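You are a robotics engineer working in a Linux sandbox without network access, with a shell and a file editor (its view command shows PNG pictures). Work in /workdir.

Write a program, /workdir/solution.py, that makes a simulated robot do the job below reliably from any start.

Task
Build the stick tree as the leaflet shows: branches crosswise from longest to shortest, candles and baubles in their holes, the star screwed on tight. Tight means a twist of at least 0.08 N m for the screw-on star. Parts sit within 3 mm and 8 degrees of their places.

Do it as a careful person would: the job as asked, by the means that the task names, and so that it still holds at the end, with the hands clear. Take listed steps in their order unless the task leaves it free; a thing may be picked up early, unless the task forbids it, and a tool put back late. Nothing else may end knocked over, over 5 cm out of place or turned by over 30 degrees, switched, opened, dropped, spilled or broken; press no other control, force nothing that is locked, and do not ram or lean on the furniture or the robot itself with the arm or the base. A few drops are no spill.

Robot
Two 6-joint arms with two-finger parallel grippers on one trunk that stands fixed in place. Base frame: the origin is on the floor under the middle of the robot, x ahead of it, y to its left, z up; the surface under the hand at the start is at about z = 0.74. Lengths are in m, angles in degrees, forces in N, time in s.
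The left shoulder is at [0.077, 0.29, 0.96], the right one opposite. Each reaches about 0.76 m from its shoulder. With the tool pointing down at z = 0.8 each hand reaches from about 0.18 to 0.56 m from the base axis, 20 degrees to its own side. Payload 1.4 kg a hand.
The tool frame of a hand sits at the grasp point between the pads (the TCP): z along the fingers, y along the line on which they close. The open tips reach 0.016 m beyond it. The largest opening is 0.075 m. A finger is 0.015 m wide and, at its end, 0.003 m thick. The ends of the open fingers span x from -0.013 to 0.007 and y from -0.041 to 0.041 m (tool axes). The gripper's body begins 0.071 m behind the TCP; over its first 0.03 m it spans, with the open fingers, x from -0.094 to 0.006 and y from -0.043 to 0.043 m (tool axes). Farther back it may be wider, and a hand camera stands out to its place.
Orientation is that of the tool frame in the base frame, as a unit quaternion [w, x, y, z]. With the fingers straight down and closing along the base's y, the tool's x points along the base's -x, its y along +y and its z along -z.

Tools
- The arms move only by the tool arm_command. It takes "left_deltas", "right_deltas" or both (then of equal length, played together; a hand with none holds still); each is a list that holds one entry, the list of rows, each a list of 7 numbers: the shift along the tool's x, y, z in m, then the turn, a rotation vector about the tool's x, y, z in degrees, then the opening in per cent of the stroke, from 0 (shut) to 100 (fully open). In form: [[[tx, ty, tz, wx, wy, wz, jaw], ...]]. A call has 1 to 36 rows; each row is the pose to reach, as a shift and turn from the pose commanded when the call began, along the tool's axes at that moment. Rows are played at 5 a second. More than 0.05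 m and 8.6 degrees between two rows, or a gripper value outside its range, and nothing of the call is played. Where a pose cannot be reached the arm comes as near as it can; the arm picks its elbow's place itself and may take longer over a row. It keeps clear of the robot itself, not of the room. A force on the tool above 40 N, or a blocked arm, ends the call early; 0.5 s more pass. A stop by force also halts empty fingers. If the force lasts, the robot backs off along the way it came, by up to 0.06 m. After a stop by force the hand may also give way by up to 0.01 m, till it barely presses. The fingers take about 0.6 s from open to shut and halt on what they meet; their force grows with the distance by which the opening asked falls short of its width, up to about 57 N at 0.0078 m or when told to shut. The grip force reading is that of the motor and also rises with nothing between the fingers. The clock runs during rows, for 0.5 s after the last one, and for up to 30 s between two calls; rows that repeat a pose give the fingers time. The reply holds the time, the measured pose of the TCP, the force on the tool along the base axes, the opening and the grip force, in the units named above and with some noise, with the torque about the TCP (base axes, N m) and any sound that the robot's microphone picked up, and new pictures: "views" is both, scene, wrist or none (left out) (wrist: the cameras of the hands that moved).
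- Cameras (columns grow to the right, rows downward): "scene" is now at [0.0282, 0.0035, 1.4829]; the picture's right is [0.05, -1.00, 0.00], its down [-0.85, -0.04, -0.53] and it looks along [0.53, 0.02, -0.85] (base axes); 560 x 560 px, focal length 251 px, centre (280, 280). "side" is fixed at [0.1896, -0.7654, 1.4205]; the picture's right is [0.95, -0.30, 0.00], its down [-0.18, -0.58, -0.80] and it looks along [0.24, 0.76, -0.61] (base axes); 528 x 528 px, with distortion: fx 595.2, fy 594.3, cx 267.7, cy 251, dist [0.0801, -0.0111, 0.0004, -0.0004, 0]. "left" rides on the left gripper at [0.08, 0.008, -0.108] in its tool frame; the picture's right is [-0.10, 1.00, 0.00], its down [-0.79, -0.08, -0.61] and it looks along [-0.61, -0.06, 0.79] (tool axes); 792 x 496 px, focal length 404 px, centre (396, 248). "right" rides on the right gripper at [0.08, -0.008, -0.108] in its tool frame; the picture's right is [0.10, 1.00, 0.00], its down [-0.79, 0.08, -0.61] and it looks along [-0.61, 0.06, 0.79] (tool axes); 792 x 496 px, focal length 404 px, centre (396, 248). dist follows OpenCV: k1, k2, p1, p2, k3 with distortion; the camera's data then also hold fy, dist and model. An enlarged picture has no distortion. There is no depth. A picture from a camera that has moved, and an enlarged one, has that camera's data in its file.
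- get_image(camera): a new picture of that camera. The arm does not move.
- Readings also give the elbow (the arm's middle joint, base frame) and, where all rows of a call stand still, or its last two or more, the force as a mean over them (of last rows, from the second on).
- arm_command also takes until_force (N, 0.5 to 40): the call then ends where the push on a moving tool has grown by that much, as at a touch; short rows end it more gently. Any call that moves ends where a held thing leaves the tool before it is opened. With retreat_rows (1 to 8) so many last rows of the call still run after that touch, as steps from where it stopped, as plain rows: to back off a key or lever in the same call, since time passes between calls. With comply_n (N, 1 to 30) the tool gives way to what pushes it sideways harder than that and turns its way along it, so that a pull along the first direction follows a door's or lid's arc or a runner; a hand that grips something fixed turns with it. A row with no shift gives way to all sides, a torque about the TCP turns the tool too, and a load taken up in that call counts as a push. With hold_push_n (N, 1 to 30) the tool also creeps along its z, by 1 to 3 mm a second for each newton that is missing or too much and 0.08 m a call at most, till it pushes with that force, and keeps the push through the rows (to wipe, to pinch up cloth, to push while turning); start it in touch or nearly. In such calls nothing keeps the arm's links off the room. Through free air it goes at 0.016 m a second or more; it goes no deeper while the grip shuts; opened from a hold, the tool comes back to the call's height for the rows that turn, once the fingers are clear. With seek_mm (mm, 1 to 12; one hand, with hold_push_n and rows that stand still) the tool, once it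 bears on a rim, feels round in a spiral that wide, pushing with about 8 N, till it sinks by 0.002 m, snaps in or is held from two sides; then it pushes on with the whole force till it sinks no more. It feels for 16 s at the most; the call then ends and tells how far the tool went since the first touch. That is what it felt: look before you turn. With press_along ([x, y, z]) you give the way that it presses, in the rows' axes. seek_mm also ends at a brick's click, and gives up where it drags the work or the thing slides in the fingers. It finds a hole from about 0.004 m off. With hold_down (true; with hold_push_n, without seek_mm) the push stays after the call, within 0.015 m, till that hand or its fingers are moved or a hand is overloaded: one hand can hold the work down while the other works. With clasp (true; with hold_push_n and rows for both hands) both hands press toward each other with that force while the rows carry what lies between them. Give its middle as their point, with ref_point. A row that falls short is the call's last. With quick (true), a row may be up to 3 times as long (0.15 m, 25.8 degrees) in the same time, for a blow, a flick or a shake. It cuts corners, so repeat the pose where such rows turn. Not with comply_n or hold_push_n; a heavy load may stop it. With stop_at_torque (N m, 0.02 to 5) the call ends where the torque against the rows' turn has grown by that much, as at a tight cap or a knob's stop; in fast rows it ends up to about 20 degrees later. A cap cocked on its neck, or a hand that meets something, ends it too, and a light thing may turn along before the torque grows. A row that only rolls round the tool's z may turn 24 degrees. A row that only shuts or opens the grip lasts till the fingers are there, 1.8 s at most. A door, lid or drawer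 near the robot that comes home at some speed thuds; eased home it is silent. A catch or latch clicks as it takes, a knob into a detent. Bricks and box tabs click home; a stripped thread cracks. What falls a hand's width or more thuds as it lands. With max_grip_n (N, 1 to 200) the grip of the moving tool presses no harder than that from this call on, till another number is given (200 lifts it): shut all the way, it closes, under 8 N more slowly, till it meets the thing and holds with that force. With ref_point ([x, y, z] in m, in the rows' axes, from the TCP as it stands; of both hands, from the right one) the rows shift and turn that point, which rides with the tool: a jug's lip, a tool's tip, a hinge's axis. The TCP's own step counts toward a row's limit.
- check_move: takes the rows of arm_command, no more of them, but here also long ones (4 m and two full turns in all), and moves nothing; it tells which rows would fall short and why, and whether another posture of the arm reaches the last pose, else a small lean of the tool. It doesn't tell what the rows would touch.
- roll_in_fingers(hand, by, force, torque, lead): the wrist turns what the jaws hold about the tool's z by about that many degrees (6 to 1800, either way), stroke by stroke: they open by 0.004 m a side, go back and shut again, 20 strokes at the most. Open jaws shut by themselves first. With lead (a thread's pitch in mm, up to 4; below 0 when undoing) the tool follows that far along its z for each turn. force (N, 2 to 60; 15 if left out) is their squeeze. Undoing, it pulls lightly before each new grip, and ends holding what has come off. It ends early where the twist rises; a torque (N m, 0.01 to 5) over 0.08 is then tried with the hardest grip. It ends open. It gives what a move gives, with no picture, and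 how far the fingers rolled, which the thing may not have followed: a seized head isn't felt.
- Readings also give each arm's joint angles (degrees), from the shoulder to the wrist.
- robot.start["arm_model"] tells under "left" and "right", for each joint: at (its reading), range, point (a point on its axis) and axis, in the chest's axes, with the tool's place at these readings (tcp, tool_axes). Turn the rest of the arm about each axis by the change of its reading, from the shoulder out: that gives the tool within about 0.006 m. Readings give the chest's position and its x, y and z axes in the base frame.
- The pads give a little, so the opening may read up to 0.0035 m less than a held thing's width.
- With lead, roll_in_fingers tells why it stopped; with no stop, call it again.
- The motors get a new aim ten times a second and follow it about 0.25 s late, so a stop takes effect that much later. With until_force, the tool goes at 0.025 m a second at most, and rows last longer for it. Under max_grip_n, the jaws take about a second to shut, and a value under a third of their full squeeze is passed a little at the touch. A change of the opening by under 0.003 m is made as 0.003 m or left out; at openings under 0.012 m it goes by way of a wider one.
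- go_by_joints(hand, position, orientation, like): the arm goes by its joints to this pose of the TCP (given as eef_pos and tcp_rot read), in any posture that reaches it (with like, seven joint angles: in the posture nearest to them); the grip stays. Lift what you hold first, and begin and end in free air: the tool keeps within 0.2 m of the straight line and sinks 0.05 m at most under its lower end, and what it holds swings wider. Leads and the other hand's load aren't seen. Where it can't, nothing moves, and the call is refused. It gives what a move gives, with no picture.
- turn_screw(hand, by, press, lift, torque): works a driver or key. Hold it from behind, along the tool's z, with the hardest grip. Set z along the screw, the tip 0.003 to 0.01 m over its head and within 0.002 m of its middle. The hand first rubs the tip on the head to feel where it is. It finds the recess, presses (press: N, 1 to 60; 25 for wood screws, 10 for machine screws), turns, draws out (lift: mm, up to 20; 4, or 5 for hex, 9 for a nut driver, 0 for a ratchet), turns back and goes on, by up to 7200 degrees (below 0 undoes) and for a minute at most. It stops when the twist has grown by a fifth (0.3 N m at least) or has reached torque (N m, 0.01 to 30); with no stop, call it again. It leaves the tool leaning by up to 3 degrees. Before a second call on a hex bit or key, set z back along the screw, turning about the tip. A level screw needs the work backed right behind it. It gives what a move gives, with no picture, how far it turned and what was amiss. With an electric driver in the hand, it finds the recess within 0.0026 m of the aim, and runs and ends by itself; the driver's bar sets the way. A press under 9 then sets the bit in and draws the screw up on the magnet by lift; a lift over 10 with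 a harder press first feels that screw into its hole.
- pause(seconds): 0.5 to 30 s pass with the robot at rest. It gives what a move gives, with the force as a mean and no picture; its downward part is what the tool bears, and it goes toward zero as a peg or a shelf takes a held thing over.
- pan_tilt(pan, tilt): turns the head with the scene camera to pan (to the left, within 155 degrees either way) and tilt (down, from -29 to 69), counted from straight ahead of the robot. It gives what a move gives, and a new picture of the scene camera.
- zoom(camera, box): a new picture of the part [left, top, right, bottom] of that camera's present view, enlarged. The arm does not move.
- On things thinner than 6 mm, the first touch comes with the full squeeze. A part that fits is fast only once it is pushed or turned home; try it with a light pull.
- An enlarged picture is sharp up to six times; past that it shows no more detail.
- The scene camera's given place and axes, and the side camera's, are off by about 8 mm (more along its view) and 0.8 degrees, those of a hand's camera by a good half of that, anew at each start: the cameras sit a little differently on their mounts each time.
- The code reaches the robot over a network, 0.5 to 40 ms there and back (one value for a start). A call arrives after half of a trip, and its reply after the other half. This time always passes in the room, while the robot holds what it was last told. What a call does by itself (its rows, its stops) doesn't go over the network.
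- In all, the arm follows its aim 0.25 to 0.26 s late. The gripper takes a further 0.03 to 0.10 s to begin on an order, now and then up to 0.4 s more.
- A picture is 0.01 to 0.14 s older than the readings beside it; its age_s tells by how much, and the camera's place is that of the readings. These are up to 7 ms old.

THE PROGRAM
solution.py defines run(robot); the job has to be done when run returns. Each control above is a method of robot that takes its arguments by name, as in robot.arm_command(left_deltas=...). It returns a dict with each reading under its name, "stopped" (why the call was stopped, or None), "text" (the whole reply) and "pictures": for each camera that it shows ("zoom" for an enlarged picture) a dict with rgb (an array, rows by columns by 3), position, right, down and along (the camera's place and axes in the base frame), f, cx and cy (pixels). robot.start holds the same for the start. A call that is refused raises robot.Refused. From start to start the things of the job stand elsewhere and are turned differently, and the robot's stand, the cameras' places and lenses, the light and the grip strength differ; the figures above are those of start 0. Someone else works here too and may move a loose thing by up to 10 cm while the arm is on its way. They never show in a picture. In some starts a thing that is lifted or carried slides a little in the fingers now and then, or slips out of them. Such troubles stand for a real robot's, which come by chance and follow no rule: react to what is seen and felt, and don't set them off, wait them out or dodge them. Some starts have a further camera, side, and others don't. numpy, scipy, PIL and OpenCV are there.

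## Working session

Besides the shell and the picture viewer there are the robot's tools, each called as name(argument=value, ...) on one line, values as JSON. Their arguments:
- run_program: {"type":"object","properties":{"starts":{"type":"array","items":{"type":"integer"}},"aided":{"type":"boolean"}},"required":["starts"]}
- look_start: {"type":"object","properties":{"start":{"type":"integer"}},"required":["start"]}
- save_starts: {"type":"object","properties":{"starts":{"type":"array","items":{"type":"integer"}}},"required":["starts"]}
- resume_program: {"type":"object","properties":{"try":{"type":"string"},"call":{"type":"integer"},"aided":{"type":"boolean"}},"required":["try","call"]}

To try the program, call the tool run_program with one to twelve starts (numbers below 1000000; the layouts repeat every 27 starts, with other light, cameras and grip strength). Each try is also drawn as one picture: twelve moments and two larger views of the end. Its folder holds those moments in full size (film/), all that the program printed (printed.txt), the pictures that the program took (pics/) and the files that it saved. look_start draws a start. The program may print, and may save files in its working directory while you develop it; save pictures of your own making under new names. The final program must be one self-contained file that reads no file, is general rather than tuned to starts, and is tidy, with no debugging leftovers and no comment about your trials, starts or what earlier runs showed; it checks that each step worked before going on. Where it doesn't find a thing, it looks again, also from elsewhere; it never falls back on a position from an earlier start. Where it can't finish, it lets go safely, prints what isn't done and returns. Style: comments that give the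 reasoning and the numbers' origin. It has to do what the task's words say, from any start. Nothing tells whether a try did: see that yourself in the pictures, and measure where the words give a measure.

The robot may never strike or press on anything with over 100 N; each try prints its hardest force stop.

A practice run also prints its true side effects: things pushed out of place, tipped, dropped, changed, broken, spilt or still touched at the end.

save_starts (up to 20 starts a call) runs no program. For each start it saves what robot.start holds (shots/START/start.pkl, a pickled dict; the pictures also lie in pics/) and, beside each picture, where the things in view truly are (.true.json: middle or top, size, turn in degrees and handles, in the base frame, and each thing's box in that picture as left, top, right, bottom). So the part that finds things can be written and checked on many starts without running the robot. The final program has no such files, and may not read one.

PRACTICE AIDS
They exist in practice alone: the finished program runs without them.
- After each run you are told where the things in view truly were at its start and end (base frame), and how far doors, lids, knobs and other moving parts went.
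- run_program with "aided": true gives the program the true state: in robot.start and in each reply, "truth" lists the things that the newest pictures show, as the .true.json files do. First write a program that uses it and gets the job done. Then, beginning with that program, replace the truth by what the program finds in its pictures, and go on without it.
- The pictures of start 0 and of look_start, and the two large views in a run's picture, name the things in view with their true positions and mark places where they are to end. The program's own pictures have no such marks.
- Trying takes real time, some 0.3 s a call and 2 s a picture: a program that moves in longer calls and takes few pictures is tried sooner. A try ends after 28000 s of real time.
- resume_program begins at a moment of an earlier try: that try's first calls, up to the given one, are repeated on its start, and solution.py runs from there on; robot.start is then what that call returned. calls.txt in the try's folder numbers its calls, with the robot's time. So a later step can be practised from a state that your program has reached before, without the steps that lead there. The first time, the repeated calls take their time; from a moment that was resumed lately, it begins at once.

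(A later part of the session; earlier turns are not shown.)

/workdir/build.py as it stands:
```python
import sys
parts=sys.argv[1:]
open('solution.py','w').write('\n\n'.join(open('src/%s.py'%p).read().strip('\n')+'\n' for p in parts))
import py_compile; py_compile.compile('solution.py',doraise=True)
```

View /workdir/tmp/a.png

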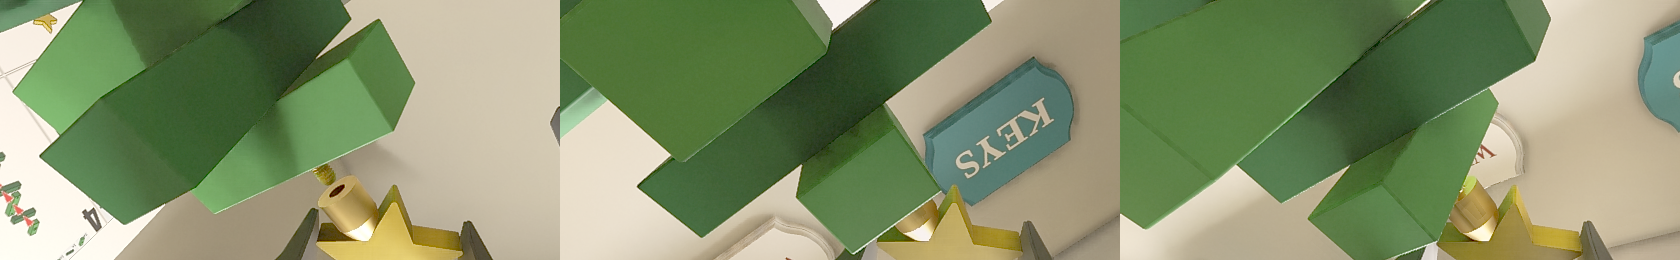

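```bash
cd /workdir; wc -l src/*.py; cat b.sh
```

```text
   181 src/arm.py
   149 src/body.py
    54 src/devlog.py
    14 src/eye.py
   261 src/fit.py
    13 src/head.py
   309 src/job.py
   154 src/kin.py
   139 src/parts.py
   150 src/plan.py
   248 src/rig.py
   106 src/scout.py
   174 src/shapes.py
   209 src/survey.py
    22 src/x1.py
    38 src/x2.py
    65 src/x3.py
    13 src/x4.py
    25 src/x5.py
     9 src/x6.py
    38 src/x7.py
    29 src/x8.py
    48 src/x9.py
    27 src/x_base.py
  2475 total
python build.py head kin shapes fit parts body survey eye arm rig plan scout job devlog "$@"
```

```bash
cd /workdir; cat src/job.py
```

```text
# ---------------------------------------------------------------- the job

SWING = 90  # the hand turns the star this far at a time; its tips and its faces take turns between the pads
LIFT = 0.033  # clears all that lies on the table, and keeps a branch below the tree's lowest


class Seat:
    """A part's place in the tree: `local` in the frame of the part that carries it, reached from `depth` above."""

    def __init__(self, name, local, depth, on=None):
        self.name, self.local, self.depth, self.on, self.thing = name, local, depth, on, None

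    def upright(self, foot):
        """Its pose in a tree with no play in its holes."""
        return (self.on.upright(foot) if self.on else foot.T) @ self.local

    def pose(self, foot):
        return self.on.thing.T @ self.local if self.on and self.on.thing else self.upright(foot)


def leaflet():
    """The seats in the leaflet's order."""
    rod = Seat("rod", pose(None, (0, 0, SOCKET_TOP - SOCKET_DEPTH)), SOCKET_DEPTH)
    branches = []
    for level in range(len(BRANCH_LENGTHS)):
        under = SOCKET_DEPTH + level * BRANCH_HEIGHT
        branches.append(Seat(f"branch {level + 1}", pose(rot_z(0 if level % 2 else 90), (0, 0, under + BRANCH_HEIGHT / 2)),
                             ROD_LENGTH - under, rod))
    ornaments = [Seat(ORNAMENT_ON[level], pose(None, (end * (BRANCH_LENGTHS[level] / 2 - HOLE_FROM_END), 0,
                                                      BRANCH_HEIGHT / 2 - STEM_LENGTH)), STEM_LENGTH, branches[level])
                 for level in (1, 0, 5, 4) for end in (1, -1)]
    return [rod, *branches, *ornaments, Seat("star", pose(None, (0, 0, ROD_NECK)), ROD_LENGTH - ROD_NECK, rod)]


def facing(T, like):
    """The turn of T by a multiple of 90 degrees about its z that comes nearest to the pose `like`."""
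    return pose(rot_z(90 * round(heading(T[:3, :3].T @ like[:3, 0]) / 90)))


class Job(Scout):

    def __init__(self, robot):
        super().__init__(robot)
        self.seats = leaflet()

    def solids(self, but=(), more=()):
        """For each hand, what it has to keep off while the other is parked."""
        things = self.bench.things(but) + self.bench.room + list(more)
        return {hand: Solids(things, self.other(arm).beads(self.other(arm).solve(PARKED[OTHER[hand]])))
                for hand, arm in self.arms.items()}

    def touched(self):
        """The tree may have shifted. Pictures hardly tell how the rod is turned, but its socket keeps it square."""
        self.bench.foot.doubt = SLID
        for thing in self.bench.built:
            thing.doubt = TOUCHED
        rod = self.seats[0].thing
        if rod:
            rod.T = rod.T @ pose(rot_z(heading(rod.T[:3, :3].T @ self.bench.foot.T[:3, 0])))

    def spot_of(self, seat, solids):
        if seat.name in ("candle", "bauble"):
            return Spot(seat.name, [seat.pose(self.bench.foot) @ pose(None, h * UP) for h in (0.003, 0.007)], 0.018, solids, True)
        if seat.name == "star":
            return Spot(seat.name, [shifted(seat.upright(self.bench.foot), seat.depth * UP)], 0.012, solids, True, SWING)
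        return Spot(seat.name, [seat.upright(self.bench.foot)], seat.depth + 0.012, solids, True)

    def free_poses(self, thing):
        """Poses in which a part could rest on the board or the table, clear of other parts and of the tree to come."""
        bench = self.bench
        tree = [part(seat.name, seat.upright(bench.foot)) for seat in self.seats[1:3]]
        near = Solids([t for t in bench.things([thing]) if t.name != "board"] +
                      [Thing(t.shape, shifted(t.T, (0, 0, BOARD_TOP - t.p[2]))) for t in tree])
        R, height = resting(thing.name)
        for _ in range(3000):
            p = np.array([self.rng.uniform(0.24, 0.58), self.rng.uniform(-0.38, 0.38), 0])
            T = pose(rot_z(self.rng.uniform(0, 360)) @ R)
            T[:3, 3] = p + (bench.floor(p) + height) * UP - T[:3, :3] @ thing.shape.bounds[0] * (1, 1, 0)
            beads = moved_beads(T, thing.shape.beads)
            level = {bench.floor(b[:3] + d) for b in beads[::3] for d in 0.012 * np.array([(1, 1, 0), (-1, -1, 0)])}
            x = apply(inv(bench.frame), beads[:, :3])[:, 0]
            if len(level) == 1 and -0.16 < x.min() and x.max() < 0.19 and near.gap(beads) > 0.025:
                yield T

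    def shift_aside(self, thing, goal, more=()):
        """Lay a part down where it can be taken with a hold that serves at the spot `goal`."""
        arms = self.arms.values()
        solids, later = self.solids([thing]), self.solids([thing], more)
        here = self.where_it_lies(thing)
        found = []
        for T in itertools.islice(self.free_poses(thing), 150):
            first = best_move(arms, here, Spot(thing.name, [T], LIFT, solids))
            second = first and best_move(arms, goal, Spot(thing.name, [T], LIFT, later), limit=8)
            if second:
                found.append((first[0] + second[0], *first[1:]))
                if len(found) == 4:
                    break
        if not found:
            raise Trouble(f"no way to bring the {thing.name} within reach")
        _, take, leave = min(found, key=lambda f: f[0])
        DEV.say('shift aside', thing.name, take.arm.hand, leave.T[:3, 3])
        self.pick(thing, take)
        self.put_down(leave)

    def where_it_lies(self, thing):
        """The spot for taking a part. A branch that lies aslant on the board's edge may be taken as if it lay flatter."""
        roll = math.degrees(math.atan2(thing.T[2, 1], thing.T[2, 2])) if thing.name.startswith("branch") else 0
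        lift = LIFT + (0.012 if thing.name == "rod" else 0)
        rolls = np.linspace(0, -wrap(roll, 90), 1 + int(abs(wrap(roll, 90)) / 8))
        return Spot(thing.name, [thing.T @ pose(rot([np.radians(a), 0, 0])) for a in rolls], lift, self.solids([thing]))

    def pick(self, thing, reach):
        arm, hold = reach.arm, reach.hold
        self.park(self.other(arm))
        thing.T, thing.doubt = min((thing.T @ turn for turn in twins(thing.name)), key=lambda T: gap(T, reach.T)[1]), FOUND
        grasp = inv(thing.T) @ reach.T @ hold.T
        self.travel(arm, arm.solve(stand_off(thing.T @ grasp)), reach.opening)
        for length in (0.018, 0.005):
            self.look([arm])
            DEV.say('pick', thing.name, 'score %.2f seen %d' % (thing.score, thing.seen), 'moved %.4f %.1f' % gap(thing.T, reach.T))
            if thing.score <= 0.65:
                self.bench.loose.remove(thing)
                raise Trouble(f"the {thing.name} is not where it was")
            self.line(arm, stand_off(thing.T @ grasp, length), 0.008)
        miss = self.settle(arm, thing.T @ grasp, (0, 0, 0.008), (0.0015,) * 3, away=unit(UP - (thing.T @ grasp)[:3, 2]))
        DEV.say('at grip', (miss * 1000).round(1), 'opening', arm.opening, 'asked', arm.jaw)
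        self.bench.loose.remove(thing)
        if np.linalg.norm(miss) > 0.005:
            raise Trouble(f"the fingers do not get round the {thing.name}")
        self.set_jaw(arm, hold.width + 0.002, hold.width - 0.002, 0, 0)
        DEV.say('gripped', arm.opening, hold.width)
        if not 0.8 < (arm.opening + 0.001) / hold.width < 1.25:
            self.set_jaw(arm, reach.opening, reach.opening)
            raise Trouble(f"the fingers missed the {thing.name}")
        # The pads draw the part to the middle between them, and square it unless it catches on its edges.
        square = hold.T if arm.opening < hold.width + 0.0005 else grasp
        arm.held, arm.grip = thing, shifted(inv(square), (inv(arm.tool()) @ thing.T @ grasp)[:3, 3] * (1, 0, 1))
        self.line(arm, shifted(arm.tool(), reach.lift * UP), 0.007)
        self.look([arm])
        DEV.say('lifted %.2f' % thing.score, thing.seen, 'grip off', (difference(arm.grip, inv(hold.T)) * 1000).round(1))

    def put_down(self, reach):
        arm = reach.arm
        self.travel(arm, arm.solve(shifted(reach.T, LIFT * UP) @ inv(arm.grip)))
        self.look([arm])
        self.line(arm, shifted(reach.T, 0.006 * UP) @ inv(arm.grip), 0.008)
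        self.line(arm, shifted(reach.T, -0.002 * UP) @ inv(arm.grip), 0.003, free=False)
        thing = self.let_go(reach)
        thing.T, thing.doubt = reach.T, FOUND
        self.bench.loose.append(thing)
        self.look([arm])
        DEV.say('put down', thing.name, 'score %.2f' % thing.score, 'off %.4f %.1f' % gap(thing.T, reach.T))

    def line_up(self, arm, want, within, eyes, carrier):
        """Bring what a hand holds to the pose that the function `want` gives, which goes by the part `carrier`."""
        for attempt in range(7):
            self.look(*eyes)
            miss = difference(want(), arm.held.T)
            DEV.say('line up', arm.held.name, 'score %.2f %d on %.2f %d' % (arm.held.score, arm.held.seen, carrier.score, carrier.seen), (miss[:3] * 1000).round(2), np.degrees(miss[3:]).round(1))
            if min(arm.held.score, carrier.score) < 0.5:
                raise Trouble(f"the {arm.held.name} or the {carrier.name} is not where it should be")
            if (abs(miss[:3]) < within).all() and np.linalg.norm(miss[3:]) < 0.03:
                return
            goal = want() @ inv(arm.held.T) @ arm.tool()
            if np.linalg.norm(miss[:3]) > 0.005 or np.linalg.norm(miss[3:]) > 0.03:
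                self.line(arm, goal, 0.006)
            self.settle(arm, goal, arm.grip[:3, 3], np.multiply(within, 0.8), 3)

    def let_go(self, reach):
        arm = reach.arm
        thing, arm.held = arm.held, None
        self.set_jaw(arm, reach.hold.width - 0.002, reach.opening, reach.opening)
        self.line(arm, stand_off(arm.tool()), 0.008)
        return thing

    def watch(self, reach, lift, points, swing=0):
        """Bring the other hand's camera to where it sees the points from another side. Returns the hands that see."""
        arm, watcher = reach.arm, self.other(reach.arm)
        tool = reach.T @ reach.hold.T
        way = [arm.solve(T) for T in [stand_off(tool)] + [shifted(tool, h * UP) for h in np.arange(0, lift + 0.02, 0.02)]]
        way += [arm.solve(reach.T @ pose(rot_z(-a)) @ reach.hold.T) for a in range(15, swing + 1, 15)]
        swept = np.vstack([arm.beads(q, arm.carried(reach.opening)) for q in way + [arm.q] if q is not None])
        across = tool[:3, 1]
        q = self.viewpoint(watcher, points, lambda sight: 0.2 * (0.3 + abs(unit(sight) @ across)) / np.linalg.norm(sight), swept + (0, 0, 0, 0.008))
        if q is None:
            return [arm]
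        self.travel(watcher, q, FULL_OPENING)
        return [arm, watcher]

    def fetch(self, seat):
        """Pick up a part for a seat, in a hold that serves there. Returns the Reach at the seat."""
        for _ in range(3):
            things = [t for t in self.bench.loose if t.name == seat.name]
            if not things:
                raise Trouble(f"the {seat.name} is not to be seen")
            goal = self.spot_of(seat, self.solids(things))
            moves = [(best_move(self.arms.values(), goal, self.where_it_lies(t)), t) for t in things]
            if any(move for move, _ in moves):
                (cost, place, take), thing = min((m for m in moves if m[0]), key=lambda m: m[0][0])
                DEV.say('fetch', seat.name, take.arm.hand, 'cost %.1f' % cost, 'play', take.play, place.play)
                self.pick(thing, take)
                return place
            self.shift_aside(things[0], goal)
        raise Trouble(f"the {seat.name} stays out of reach")

    def thread_on(self, seat, place):
        """Lower the rod into its socket, or a branch over the rod."""
        arm, foot, rod = place.arm, self.bench.foot, self.seats[0]
        turn = facing(seat.upright(foot), place.T)
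        entered = seat.depth - (ROD_LENGTH - ROD_SHAFT)

        def over(height):
            """A branch meets the rod where that leans to, and draws it upright on the way down."""
            lean = apply(rod.thing.T, ROD_NECK * UP) - apply(rod.upright(foot), ROD_NECK * UP) if seat.on else 0
            share = np.clip(1 - (entered - height) / min(entered, 0.036), 0, 1)
            return shifted(seat.upright(foot), share * lean * np.array([1, 1, 0]) + height * UP) @ turn

        # It arrives well over the rod if the arm reaches that far, as it may have slid in the fingers.
        high = [arm.solve(over(seat.depth + h) @ inv(arm.grip)) for h in (0.035, 0.025, 0.018, 0.012)]
        self.travel(arm, next((q for q in high if arm.room(q) > 2), high[-1]))
        mouth = over(seat.depth)[:3, 3] - (BRANCH_HEIGHT / 2 * UP if seat.on else 0)
        eyes = self.watch(place, seat.depth + 0.02, [mouth + h * UP for h in (-0.02 if seat.on else 0.002, 0.01, 0.035)]), mouth
        steps = [seat.depth - 0.007, seat.depth - 0.019]
        steps += list(np.linspace(steps[-1], -0.002, 2 + int(steps[-1] / 0.045))[1:])
        for attempt in range(4):
            self.line_up(arm, lambda: over(seat.depth + 0.006), (0.0012, 0.0012, 0.003), eyes, rod.thing or foot)
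            for height in steps:
                goal = over(height) @ inv(arm.grip)
                self.line(arm, goal, 0.005 if height > entered - 0.01 else 0.008, free=False)
                DEV.say('lowered to %.3f' % height, (difference(arm.tool(), goal) * 1000).round(1))
                if arm.tool()[2, 3] - goal[2, 3] > 0.0045 - min(height, 0):
                    break
            else:
                break
            DEV.say('JAM')
            self.line(arm, over(seat.depth + 0.012) @ inv(arm.grip), 0.008, free=False)
            self.touched()
        else:
            raise Trouble(f"the {seat.name} jams")
        seat.thing = self.let_go(place)
        seat.thing.T = seat.upright(foot)
        self.bench.built.append(seat.thing)
        self.touched()
        self.look(*eyes)
        DEV.say('left', seat.name, '%.2f' % seat.thing.score, (difference(seat.thing.T, seat.upright(foot)) * 1000).round(1), 'rod', (difference(rod.thing.T, rod.upright(foot)) * 1000).round(1), 'foot', (difference(foot.T, self.bench.frame) * 1000).round(1))

    def stick_in(self, place, carrier, local):
        """Set an ornament's stem into a hole; `local` is its pose there in the frame of the part `carrier`."""
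        arm, thing = place.arm, place.arm.held
        turn = pose(rot_z(heading((carrier.T @ local)[:3, :3].T @ place.T[:3, 0])))
        release = (inv(carrier.T @ local) @ place.T)[2, 3]

        def over(height):
            return carrier.T @ local @ pose(None, height * UP) @ turn

        self.travel(arm, arm.solve(over(STEM_LENGTH + 0.012) @ inv(arm.grip)))
        eyes = self.watch(place, 0.02, [over(STEM_LENGTH + h)[:3, 3] for h in (0.001, 0.008, 0.02)]), None
        for attempt in range(8):
            # The stem's chamfer finds the hole from 1.3 mm off. In one short step from there it has no time to stray.
            self.line_up(arm, lambda: over(STEM_LENGTH + 0.0035), (0.0006, 0.0006, 0.0015), eyes, carrier)
            self.line(arm, over(STEM_LENGTH - 0.0045) @ inv(arm.grip), free=False)
            self.touched()
            self.look(*eyes)
            tip = (inv(over(0)) @ thing.T)[:3, 3]
            DEV.say('tip', (tip * 1000).round(1), 'scores %.2f %.2f' % (thing.score, carrier.score), 'carrier', (carrier.T[2, :2] * 1000).round(), heading(carrier.T[:, 0]))
            if min(thing.score, carrier.score) > 0.5 and tip[2] < STEM_LENGTH - 0.002 and np.linalg.norm(tip[:2]) < 0.0012:
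                break
            self.line(arm, shifted(arm.tool(), 0.011 * UP), 0.006, free=False)
            self.touched()
        else:
            raise Trouble(f"the {thing.name} does not find its hole")
        self.line(arm, over(release) @ inv(arm.grip), 0.004, free=False)
        self.let_go(place)
        self.touched()
        thing.T, thing.doubt = over(0), TOUCHED
        return thing, eyes

    def decorate(self, seat, place):
        seat.thing, eyes = self.stick_in(place, seat.on.thing, seat.local)
        self.bench.built.append(seat.thing)
        self.look(*eyes)
        DEV.say('left', seat.name, '%.2f %d' % (seat.thing.score, seat.thing.seen), ((inv(seat.pose(self.bench.foot)) @ seat.thing.T)[:3, 3] * 1000).round(1), 'tilt', seat.thing.T[:2, 2].round(3))

    def recover(self):
        """Get both hands clear and empty, and look the table over again."""
        for arm in self.arms.values():
            if arm.held:
                solids = self.solids()
                for T in self.free_poses(arm.held):
                    hold = Hold(inv(arm.grip)[:3, :3], inv(arm.grip)[:3, 3], np.zeros(3), arm.opening + 0.001, 0)
                    reach = Spot(arm.held.name, [T], LIFT, solids).reach(arm, hold)
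                    if reach:
                        self.put_down(reach)
                        break
            elif self.obstacles(arm).gap(arm.beads()) < 0.015:
                self.line(arm, stand_off(arm.tool()), 0.008)
        self.survey()

    def fill(self, seat):
        for attempt in range(6):
            try:
                if attempt:
                    self.recover()
                step = self.decorate if seat.name in ("candle", "bauble") else self.thread_on
                return step(seat, self.fetch(seat))
            except Trouble as trouble:
                DEV.say('TROUBLE', trouble)
                last = trouble
        raise last
```

```bash
cd /workdir; cat src/plan.py; cat src/scout.py
```

```text
# ---------------------------------------------------------------- choosing how to hold a part

STAND_OFF = 0.045  # a hand comes in and leaves over this length


class Hold:
    """The tool's pose T in a part's frame: turned by R, with the part's point `at` at `contact` between the pads."""

    def __init__(self, R, at, contact, width, cost):
        self.T, self.width, self.cost = pose(R, np.subtract(at, R @ contact)), width, cost


def down_to(R, at, floor, up):
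    """Where `at` lies between the pads when the fingertips are 3 mm above `floor`, measured along `up`."""
    lowest = (FINGER[:, :3] * (1, 0, 1) @ (R.T @ up) - FINGER[:, 3]).min()
    return R.T @ up * (np.dot(at, up) - floor - 0.003 + lowest)


def all_holds(name):
    """The holds for a part. Fingers that lean by some 40 degrees reach both the table and the tree, and their
    camera sees the hole, so other leans cost more; those near 90 are for setting up a part that lies."""
    if name == "rod":
        for pitch, height in itertools.product((55, 65, 75, 85, 95, 110), (0.075, 0.1, 0.125)):
            for flip in (0, 180) if pitch > 80 else (0,):
                yield Hold(tool_axes(0, pitch) @ rot_z(flip), height * UP, (-0.002, 0, 0.004 if pitch < 70 else 0.011),
                           ROD_WIDTH, abs(pitch - 55) / 30 + 10 * height)
    elif name == "candle":
        for pitch, height in itertools.product((0, 15, 30, 40, 50, 60, 70, 80, 90, 110), (0.036, 0.045)):
            for flip in (0, 180) if pitch > 80 else (0,):
                deep = 0.007 if pitch < 60 and height < 0.04 else 0.012
                yield Hold(tool_axes(0, pitch) @ rot_z(flip), height * UP, (-0.002, 0, deep),
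                           CANDLE_WIDTH, (abs(pitch - 40) / 25) ** 1.5 + 100 * (height - 0.036))
    elif name == "bauble":
        for pitch, roll in itertools.product((0, 15, 30, 40, 50, 60, 70, 85, 100), (0, 20, -20, 40, -40)):
            for flip in (0, 180) if pitch > 65 and not roll else (0,):
                yield Hold(tool_axes(0, pitch) @ rot([0, 0, np.radians(roll + flip)]), BALL_CENTRE * UP,
                           (-0.0015, 0, 0.0105), 2 * BALL_RADIUS, (abs(pitch - 40) / 25) ** 1.5 + abs(roll) / 15)
    elif name == "star":
        # It is taken across two tips. Only the level pair serves on the tree; the others are for moving it.
        for pitch, turn, flip in itertools.product((60, 70, 80, 90, 105, 120), (0, 72, -72, 144, -144), (0, 180)):
            about = rot([0, np.radians(turn), 0])
            R = about @ tool_axes(90, pitch) @ rot_z(flip)
            at = STAR_CENTRE * UP + about[:, 2] * STAR_OUTER * math.sin(math.pi / 10)
            contact = down_to(R, at, -STAR_THICKNESS / 2, np.array([0, -1.0, 0])) * (0, 0, 1) + (-0.002, 0, 0)
            yield Hold(R, at, contact, STAR_SPAN, abs(pitch - 70) / 30 + 2 * (turn != 0))
    else:
        end = SHAPES[name].length / 2
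        for pitch, off in itertools.product((0, 15, 28, 35, 42, 50), (0, 0.012, 0.022, 0.035, 0.05, 0.062)):
            for roll, width, half in ((0, BRANCH_WIDTH, BRANCH_HEIGHT / 2), (90, BRANCH_HEIGHT, BRANCH_WIDTH / 2),
                                      (-90, BRANCH_HEIGHT, BRANCH_WIDTH / 2)) if off < end - 0.012 else ():
                turn = rot([np.radians(roll), 0, 0])
                R, at = turn @ tool_axes(0, pitch), np.array([-off, 0, 0])
                contact = down_to(R, at, -half, turn[:, 2]) + R.T @ (0.006 * math.sin(np.radians(pitch)), 0, 0)
                yield Hold(R, at, contact, width, abs(pitch - 38) / 30 + 15 * abs(off - 0.03) + abs(roll) / 30)


@lru_cache(maxsize=None)
def holds(name):
    """The holds in which the part stays clear of the gripper's body, cheapest first."""
    body = PALM["left"], FINGER[FINGER[:, 2] < -0.04] * (1, 0, 1, 1)
    solids = Solids([part(name, np.eye(4))])
    return sorted((h for h in all_holds(name) if solids.gap(moved_beads(h.T, np.vstack(body))) > 0.008),
                  key=lambda h: h.cost)


@lru_cache(maxsize=None)
def twins(name, seated=False):
    """The turns that leave a part as it is. A star that is being seated may face any way."""
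    step = 90 if name == "rod" else 5 if name == "candle" and seated else 15 if name in ("candle", "bauble") or seated and name == "star" else 180
    return [pose(rot_z(a)) for a in range(0, 360, step)]


def stand_off(tool, length=STAND_OFF):
    return shifted(tool, length * unit(UP - tool[:3, 2]))


class Reach:
    """An arm at a part: the part's pose, how far each finger stands off it when open, and what that costs."""

    def __init__(self, arm, hold, T, lift, play, cost):
        self.arm, self.hold, self.T, self.lift, self.play, self.cost = arm, hold, T, lift, play, cost

    @property
    def opening(self):
        return min(FULL_OPENING, self.hold.width + 2 * max(self.play, 0.0018))  # the least step of the jaws is 3 mm


def tightness(solids, beads, tool):
    """Below 1 where there is room: the fingertips need 1.3 mm, and what is farther from them more, up to 10 mm."""
    need = np.minimum(0.0008 + 0.035 * np.linalg.norm(beads[:, :3] - tool[:3, 3], axis=1), 0.01)
    return float((need / np.maximum(solids.gaps(beads), 1e-6)).max())


class Spot:
    """Where a hand is to take or leave a part: at one of `poses`, held `lift` higher on the way, and turned
    there clockwise by `swing` degrees."""

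    def __init__(self, name, poses, lift, solids, seated=False, swing=0):
        self.name, self.lift, self.solids, self.swing, self.known = name, lift, solids, swing, {}
        self.poses = [(T @ turn, i) for i, T in enumerate(poses) for turn in twins(name, seated)
                      if solids["left"].gap(moved_beads(shifted(T @ turn, lift * UP), SHAPES[name].beads)) > 0.001]

    def reach(self, arm, hold):
        if (arm, hold) not in self.known:
            self.known[arm, hold] = self.cheapest(arm, hold)
        return self.known[arm, hold]

    def cheapest(self, arm, hold):
        """The best way for an arm to come here with a hold and to leave again, or None. Later poses cost more."""
        options, solids, best = [], self.solids[arm.hand], None
        for T, rank in self.poses:
            tool = T @ hold.T
            qs = [arm.solve(tool) if tool[2, 2] < 0.2 else None]
            if arm.room(qs[0]) > 3:
                qs += [arm.solve(stand_off(tool)), arm.solve(shifted(tool, self.lift * UP))]
                qs += [arm.solve(T @ pose(rot_z(-a)) @ hold.T) for a in range(30, self.swing + 1, 30)]
                room = min(map(arm.room, qs))
                # With the wrist bent far to a side two joints nearly line up, and small moves need large turns.
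                if room > 3:
                    options.append((6 / room + 0.3 / math.cos(max(abs(qs[0][4]), abs(qs[-1][4]))) ** 2 + 0.5 * rank, T, tool, qs))
        for cost, T, tool, qs in sorted(options, key=lambda o: o[0]):
            whole = None
            for play in (0.0006, 0.002, 0.004, 0.008):
                carried = hand_beads(arm.hand, min(FULL_OPENING, hold.width + 2 * play))
                tight = tightness(solids, moved_beads(tool, carried), tool)
                if tight > 1 or best and cost + 0.25 + 3 * max(tight, whole or 0) ** 2 > best.cost - 0.1:
                    break
                whole = whole or max(tightness(solids, arm.beads(q, carried), arm.tool(q))
                                     for q in qs + [(qs[0] + qs[1]) / 2, (qs[0] + qs[2]) / 2])
                total = cost + 0.002 / max(play, 0.001) + 3 * max(tight, whole) ** 2
                if whole < 1 and (best is None or total < best.cost):
                    best = Reach(arm, hold, T, self.lift, play, total)
        return best


def best_move(arms, *spots, limit=12.0):
    """The cheapest arm and hold that serve at all the spots: its cost and a Reach for each spot, or None."""
    best = None
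    for hold, arm in itertools.product(holds(spots[0].name), arms):
        cost, found = hold.cost, []
        for spot in spots:
            # No spot costs less than 0.7, which saves trying most holds.
            reach = spot.reach(arm, hold) if cost + 0.7 * (len(spots) - len(found)) < limit else None
            if reach is None:
                break
            found.append(reach)
            cost += reach.cost
        if len(found) == len(spots) and cost < limit:
            best, limit = (cost, *found), cost
    return best
# ---------------------------------------------------------------- getting to know the table

KIT = ["rod", "star"] + [f"branch {i + 1}" for i in range(len(BRANCH_LENGTHS))] + 4 * ["candle", "bauble"]
PARKED = {hand: pose(tool_axes(0, 0), (0.26, 0.42 * SIDE[hand], 1.0)) for hand in HANDS}  # out of the head's view


class Scout(Rig):
    """Finds the parts, and places to look at them from."""

    def wake(self):
        """Take the arms out of the way, find the foot, and fit the head's and the hands' cameras."""
        for arm in self.arms.values():
            self.anchor(arm, inverse(arm.hand, shifted(forward(arm.hand, arm.read), (-0.01, 0, 0.01))))
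            self.line(arm, PARKED[arm.hand], 0.04, jaw=FULL_OPENING)
            camera = Thing(None, arm.told_mount.copy(), (0.004, 0.3))
            fingers = Thing(finger_outline(FULL_OPENING), np.eye(4))
            views = [View(picture, camera) for picture in (self.robot.start["pictures"][arm.hand], self.hand_picture(arm))]
            traces = fit([(view, fingers) for view in views], search=0.008, rounds=(4, 3, 2, 1.2), spacing=4)
            DEV.say('fingers', arm.hand, [round(t.agreement(), 2) for t in traces], difference(camera.T, arm.told_mount) * 1000)
            arm.camera_mount = camera.T
            arm.adopt()
        for pan, tilt in ((0, 58), (0, 48), (20, 58), (-20, 58)):
            picture = self.robot.pan_tilt(pan=pan, tilt=tilt)["pictures"]["scene"]
            self.head = Thing(None, told_pose(picture), (0.02, 2), "head")
            self.head_lens = picture["f"], np.array([picture["cx"], picture["cy"]]), picture["rgb"].shape[1]
            foot = find_foot(View(picture, self.head))
            if foot is not None:
                break
        else:
            raise Trouble("the tree's foot is not to be seen")
        view = self.table_view(foot)
        closer = find_foot(view)
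        self.bench = Bench(foot if closer is None else closer)
        fit([(view, thing) for thing in self.bench.things() if thing.name != "board"], search=0.012, rounds=(4, 3))
        traces = fit([(view, thing) for thing in self.bench.things()], rounds=(3, 2, 1.2))
        DEV.say('head', [round(t.agreement(), 2) for t in traces], self.bench.frame[:3, 3], heading(self.bench.frame[:, 0]))
        self.head.doubt = 4 * self.head.covariance  # it was fitted to things that are only a few pixels high
        self.survey(view)
        for arm in self.arms.values():
            self.calibrate(arm)

    def table_view(self, foot):
        corners = list(itertools.product((-0.24, 0.3), (-0.56, 0.56), (0,)))
        return self.head_view(apply(foot, corners), 160)

    def wanted(self):
        """The names of the parts that should lie about."""
        placed = self.bench.built + [arm.held for arm in self.arms.values() if arm.held]
        return list((Counter(KIT) - Counter(t.name for t in placed)).elements())

    def park(self, arm):
        if gap(arm.tool(), PARKED[arm.hand])[0] > 0.04:
            self.travel(arm, arm.solve(PARKED[arm.hand]))
        if arm.adrift:
            self.anchor(arm, arm.aim)

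    def survey(self, view=None):
        """Bring the loose parts up to date with the head's camera."""
        if view is None:
            for arm in self.arms.values():
                self.park(arm)
            view = self.table_view(self.bench.frame)
        view.camera = self.head.copy()
        self.bench.look_over(view, self.wanted(), self.covers())
        self.overview = view
        DEV.say('survey', [(t.name, t.p.round(3).tolist()) for t in self.bench.loose], 'missing', self.bench.missing(self.wanted()))

    def viewpoint(self, arm, points, merit=None, avoid=None, margin=0.02, distances=(0.18, 0.22, 0.28)):
        """Joint angles from which a hand's camera sees the points past its own fingers, or None. `merit` rates
        a line of sight (camera to points); the arm keeps `margin` from all things and from the beads `avoid`."""
        points = np.atleast_2d(points)
        other = self.other(arm)
        things = self.bench.things() + self.bench.room
        solids = Solids(things, other.beads() if avoid is None else np.vstack([avoid, other.beads()]))
        screens = things + [Cover(other.beads(carried=other.carried(held=False)))]
        options = []
        for azimuth, pitch in itertools.product(range(-180, 180, 15), range(0, 110, 15)):
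            R = tool_axes(azimuth, pitch)
            for far, aside in itertools.product(distances, (0, -0.4, 0.4)):
                sight = far * R @ unit((-0.32, aside, 0.95))  # 20 degrees over the picture's middle, clear of the fingertips
                q = arm.solve(pose(R, points.mean(0) - sight - R @ arm.mount[:3, 3]))
                if arm.room(q) > 5:
                    worth = (merit(sight) if merit else 0.2 / far) - 0.1 * abs(aside) - 0.02 * abs(q - arm.q).sum()
                    options.append((worth, points.mean(0) - sight, q))
        best = None, None
        for worth, eye, q in sorted(options, key=lambda o: -o[0]):
            if best[0] is not None and worth <= best[0]:
                break
            worth -= hidden(eye, points, screens, 0.001).mean()
            if (best[0] is None or worth > best[0]) and solids.gap(arm.beads(q)) > margin:
                best = worth, q
        return best[1]

    def calibrate(self, arm):
        """Look at the table from a few very different postures, which settles the arm's model."""
        for turn in range(8):
            spot = apply(self.bench.frame, (0.04, SIDE[arm.hand] * (0.0, 0.16, -0.04, 0.1)[turn % 4], 0.03))
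            toward = tool_axes(SIDE[arm.hand] * (-35, -85, -10, 40, -70, 0, 70, -40)[turn], (40, 60, 75, 45, 40, 30, 50, 70)[turn])[:, 2]
            unsure = math.sqrt(np.trace(arm.camera().doubt[:3, :3]))
            q = self.viewpoint(arm, spot, lambda sight: unit(sight) @ toward, None, 0.035 + 1.5 * unsure, (0.24, 0.3, 0.38))
            if q is not None:
                self.travel(arm, q)
                before = arm.tool()
                ok = self.look([arm])
                DEV.say('calib', arm.hand, ok, 'unsure %.1f' % (unsure * 1000), 'moved', gap(before, arm.tool()))
        self.park(arm)
```

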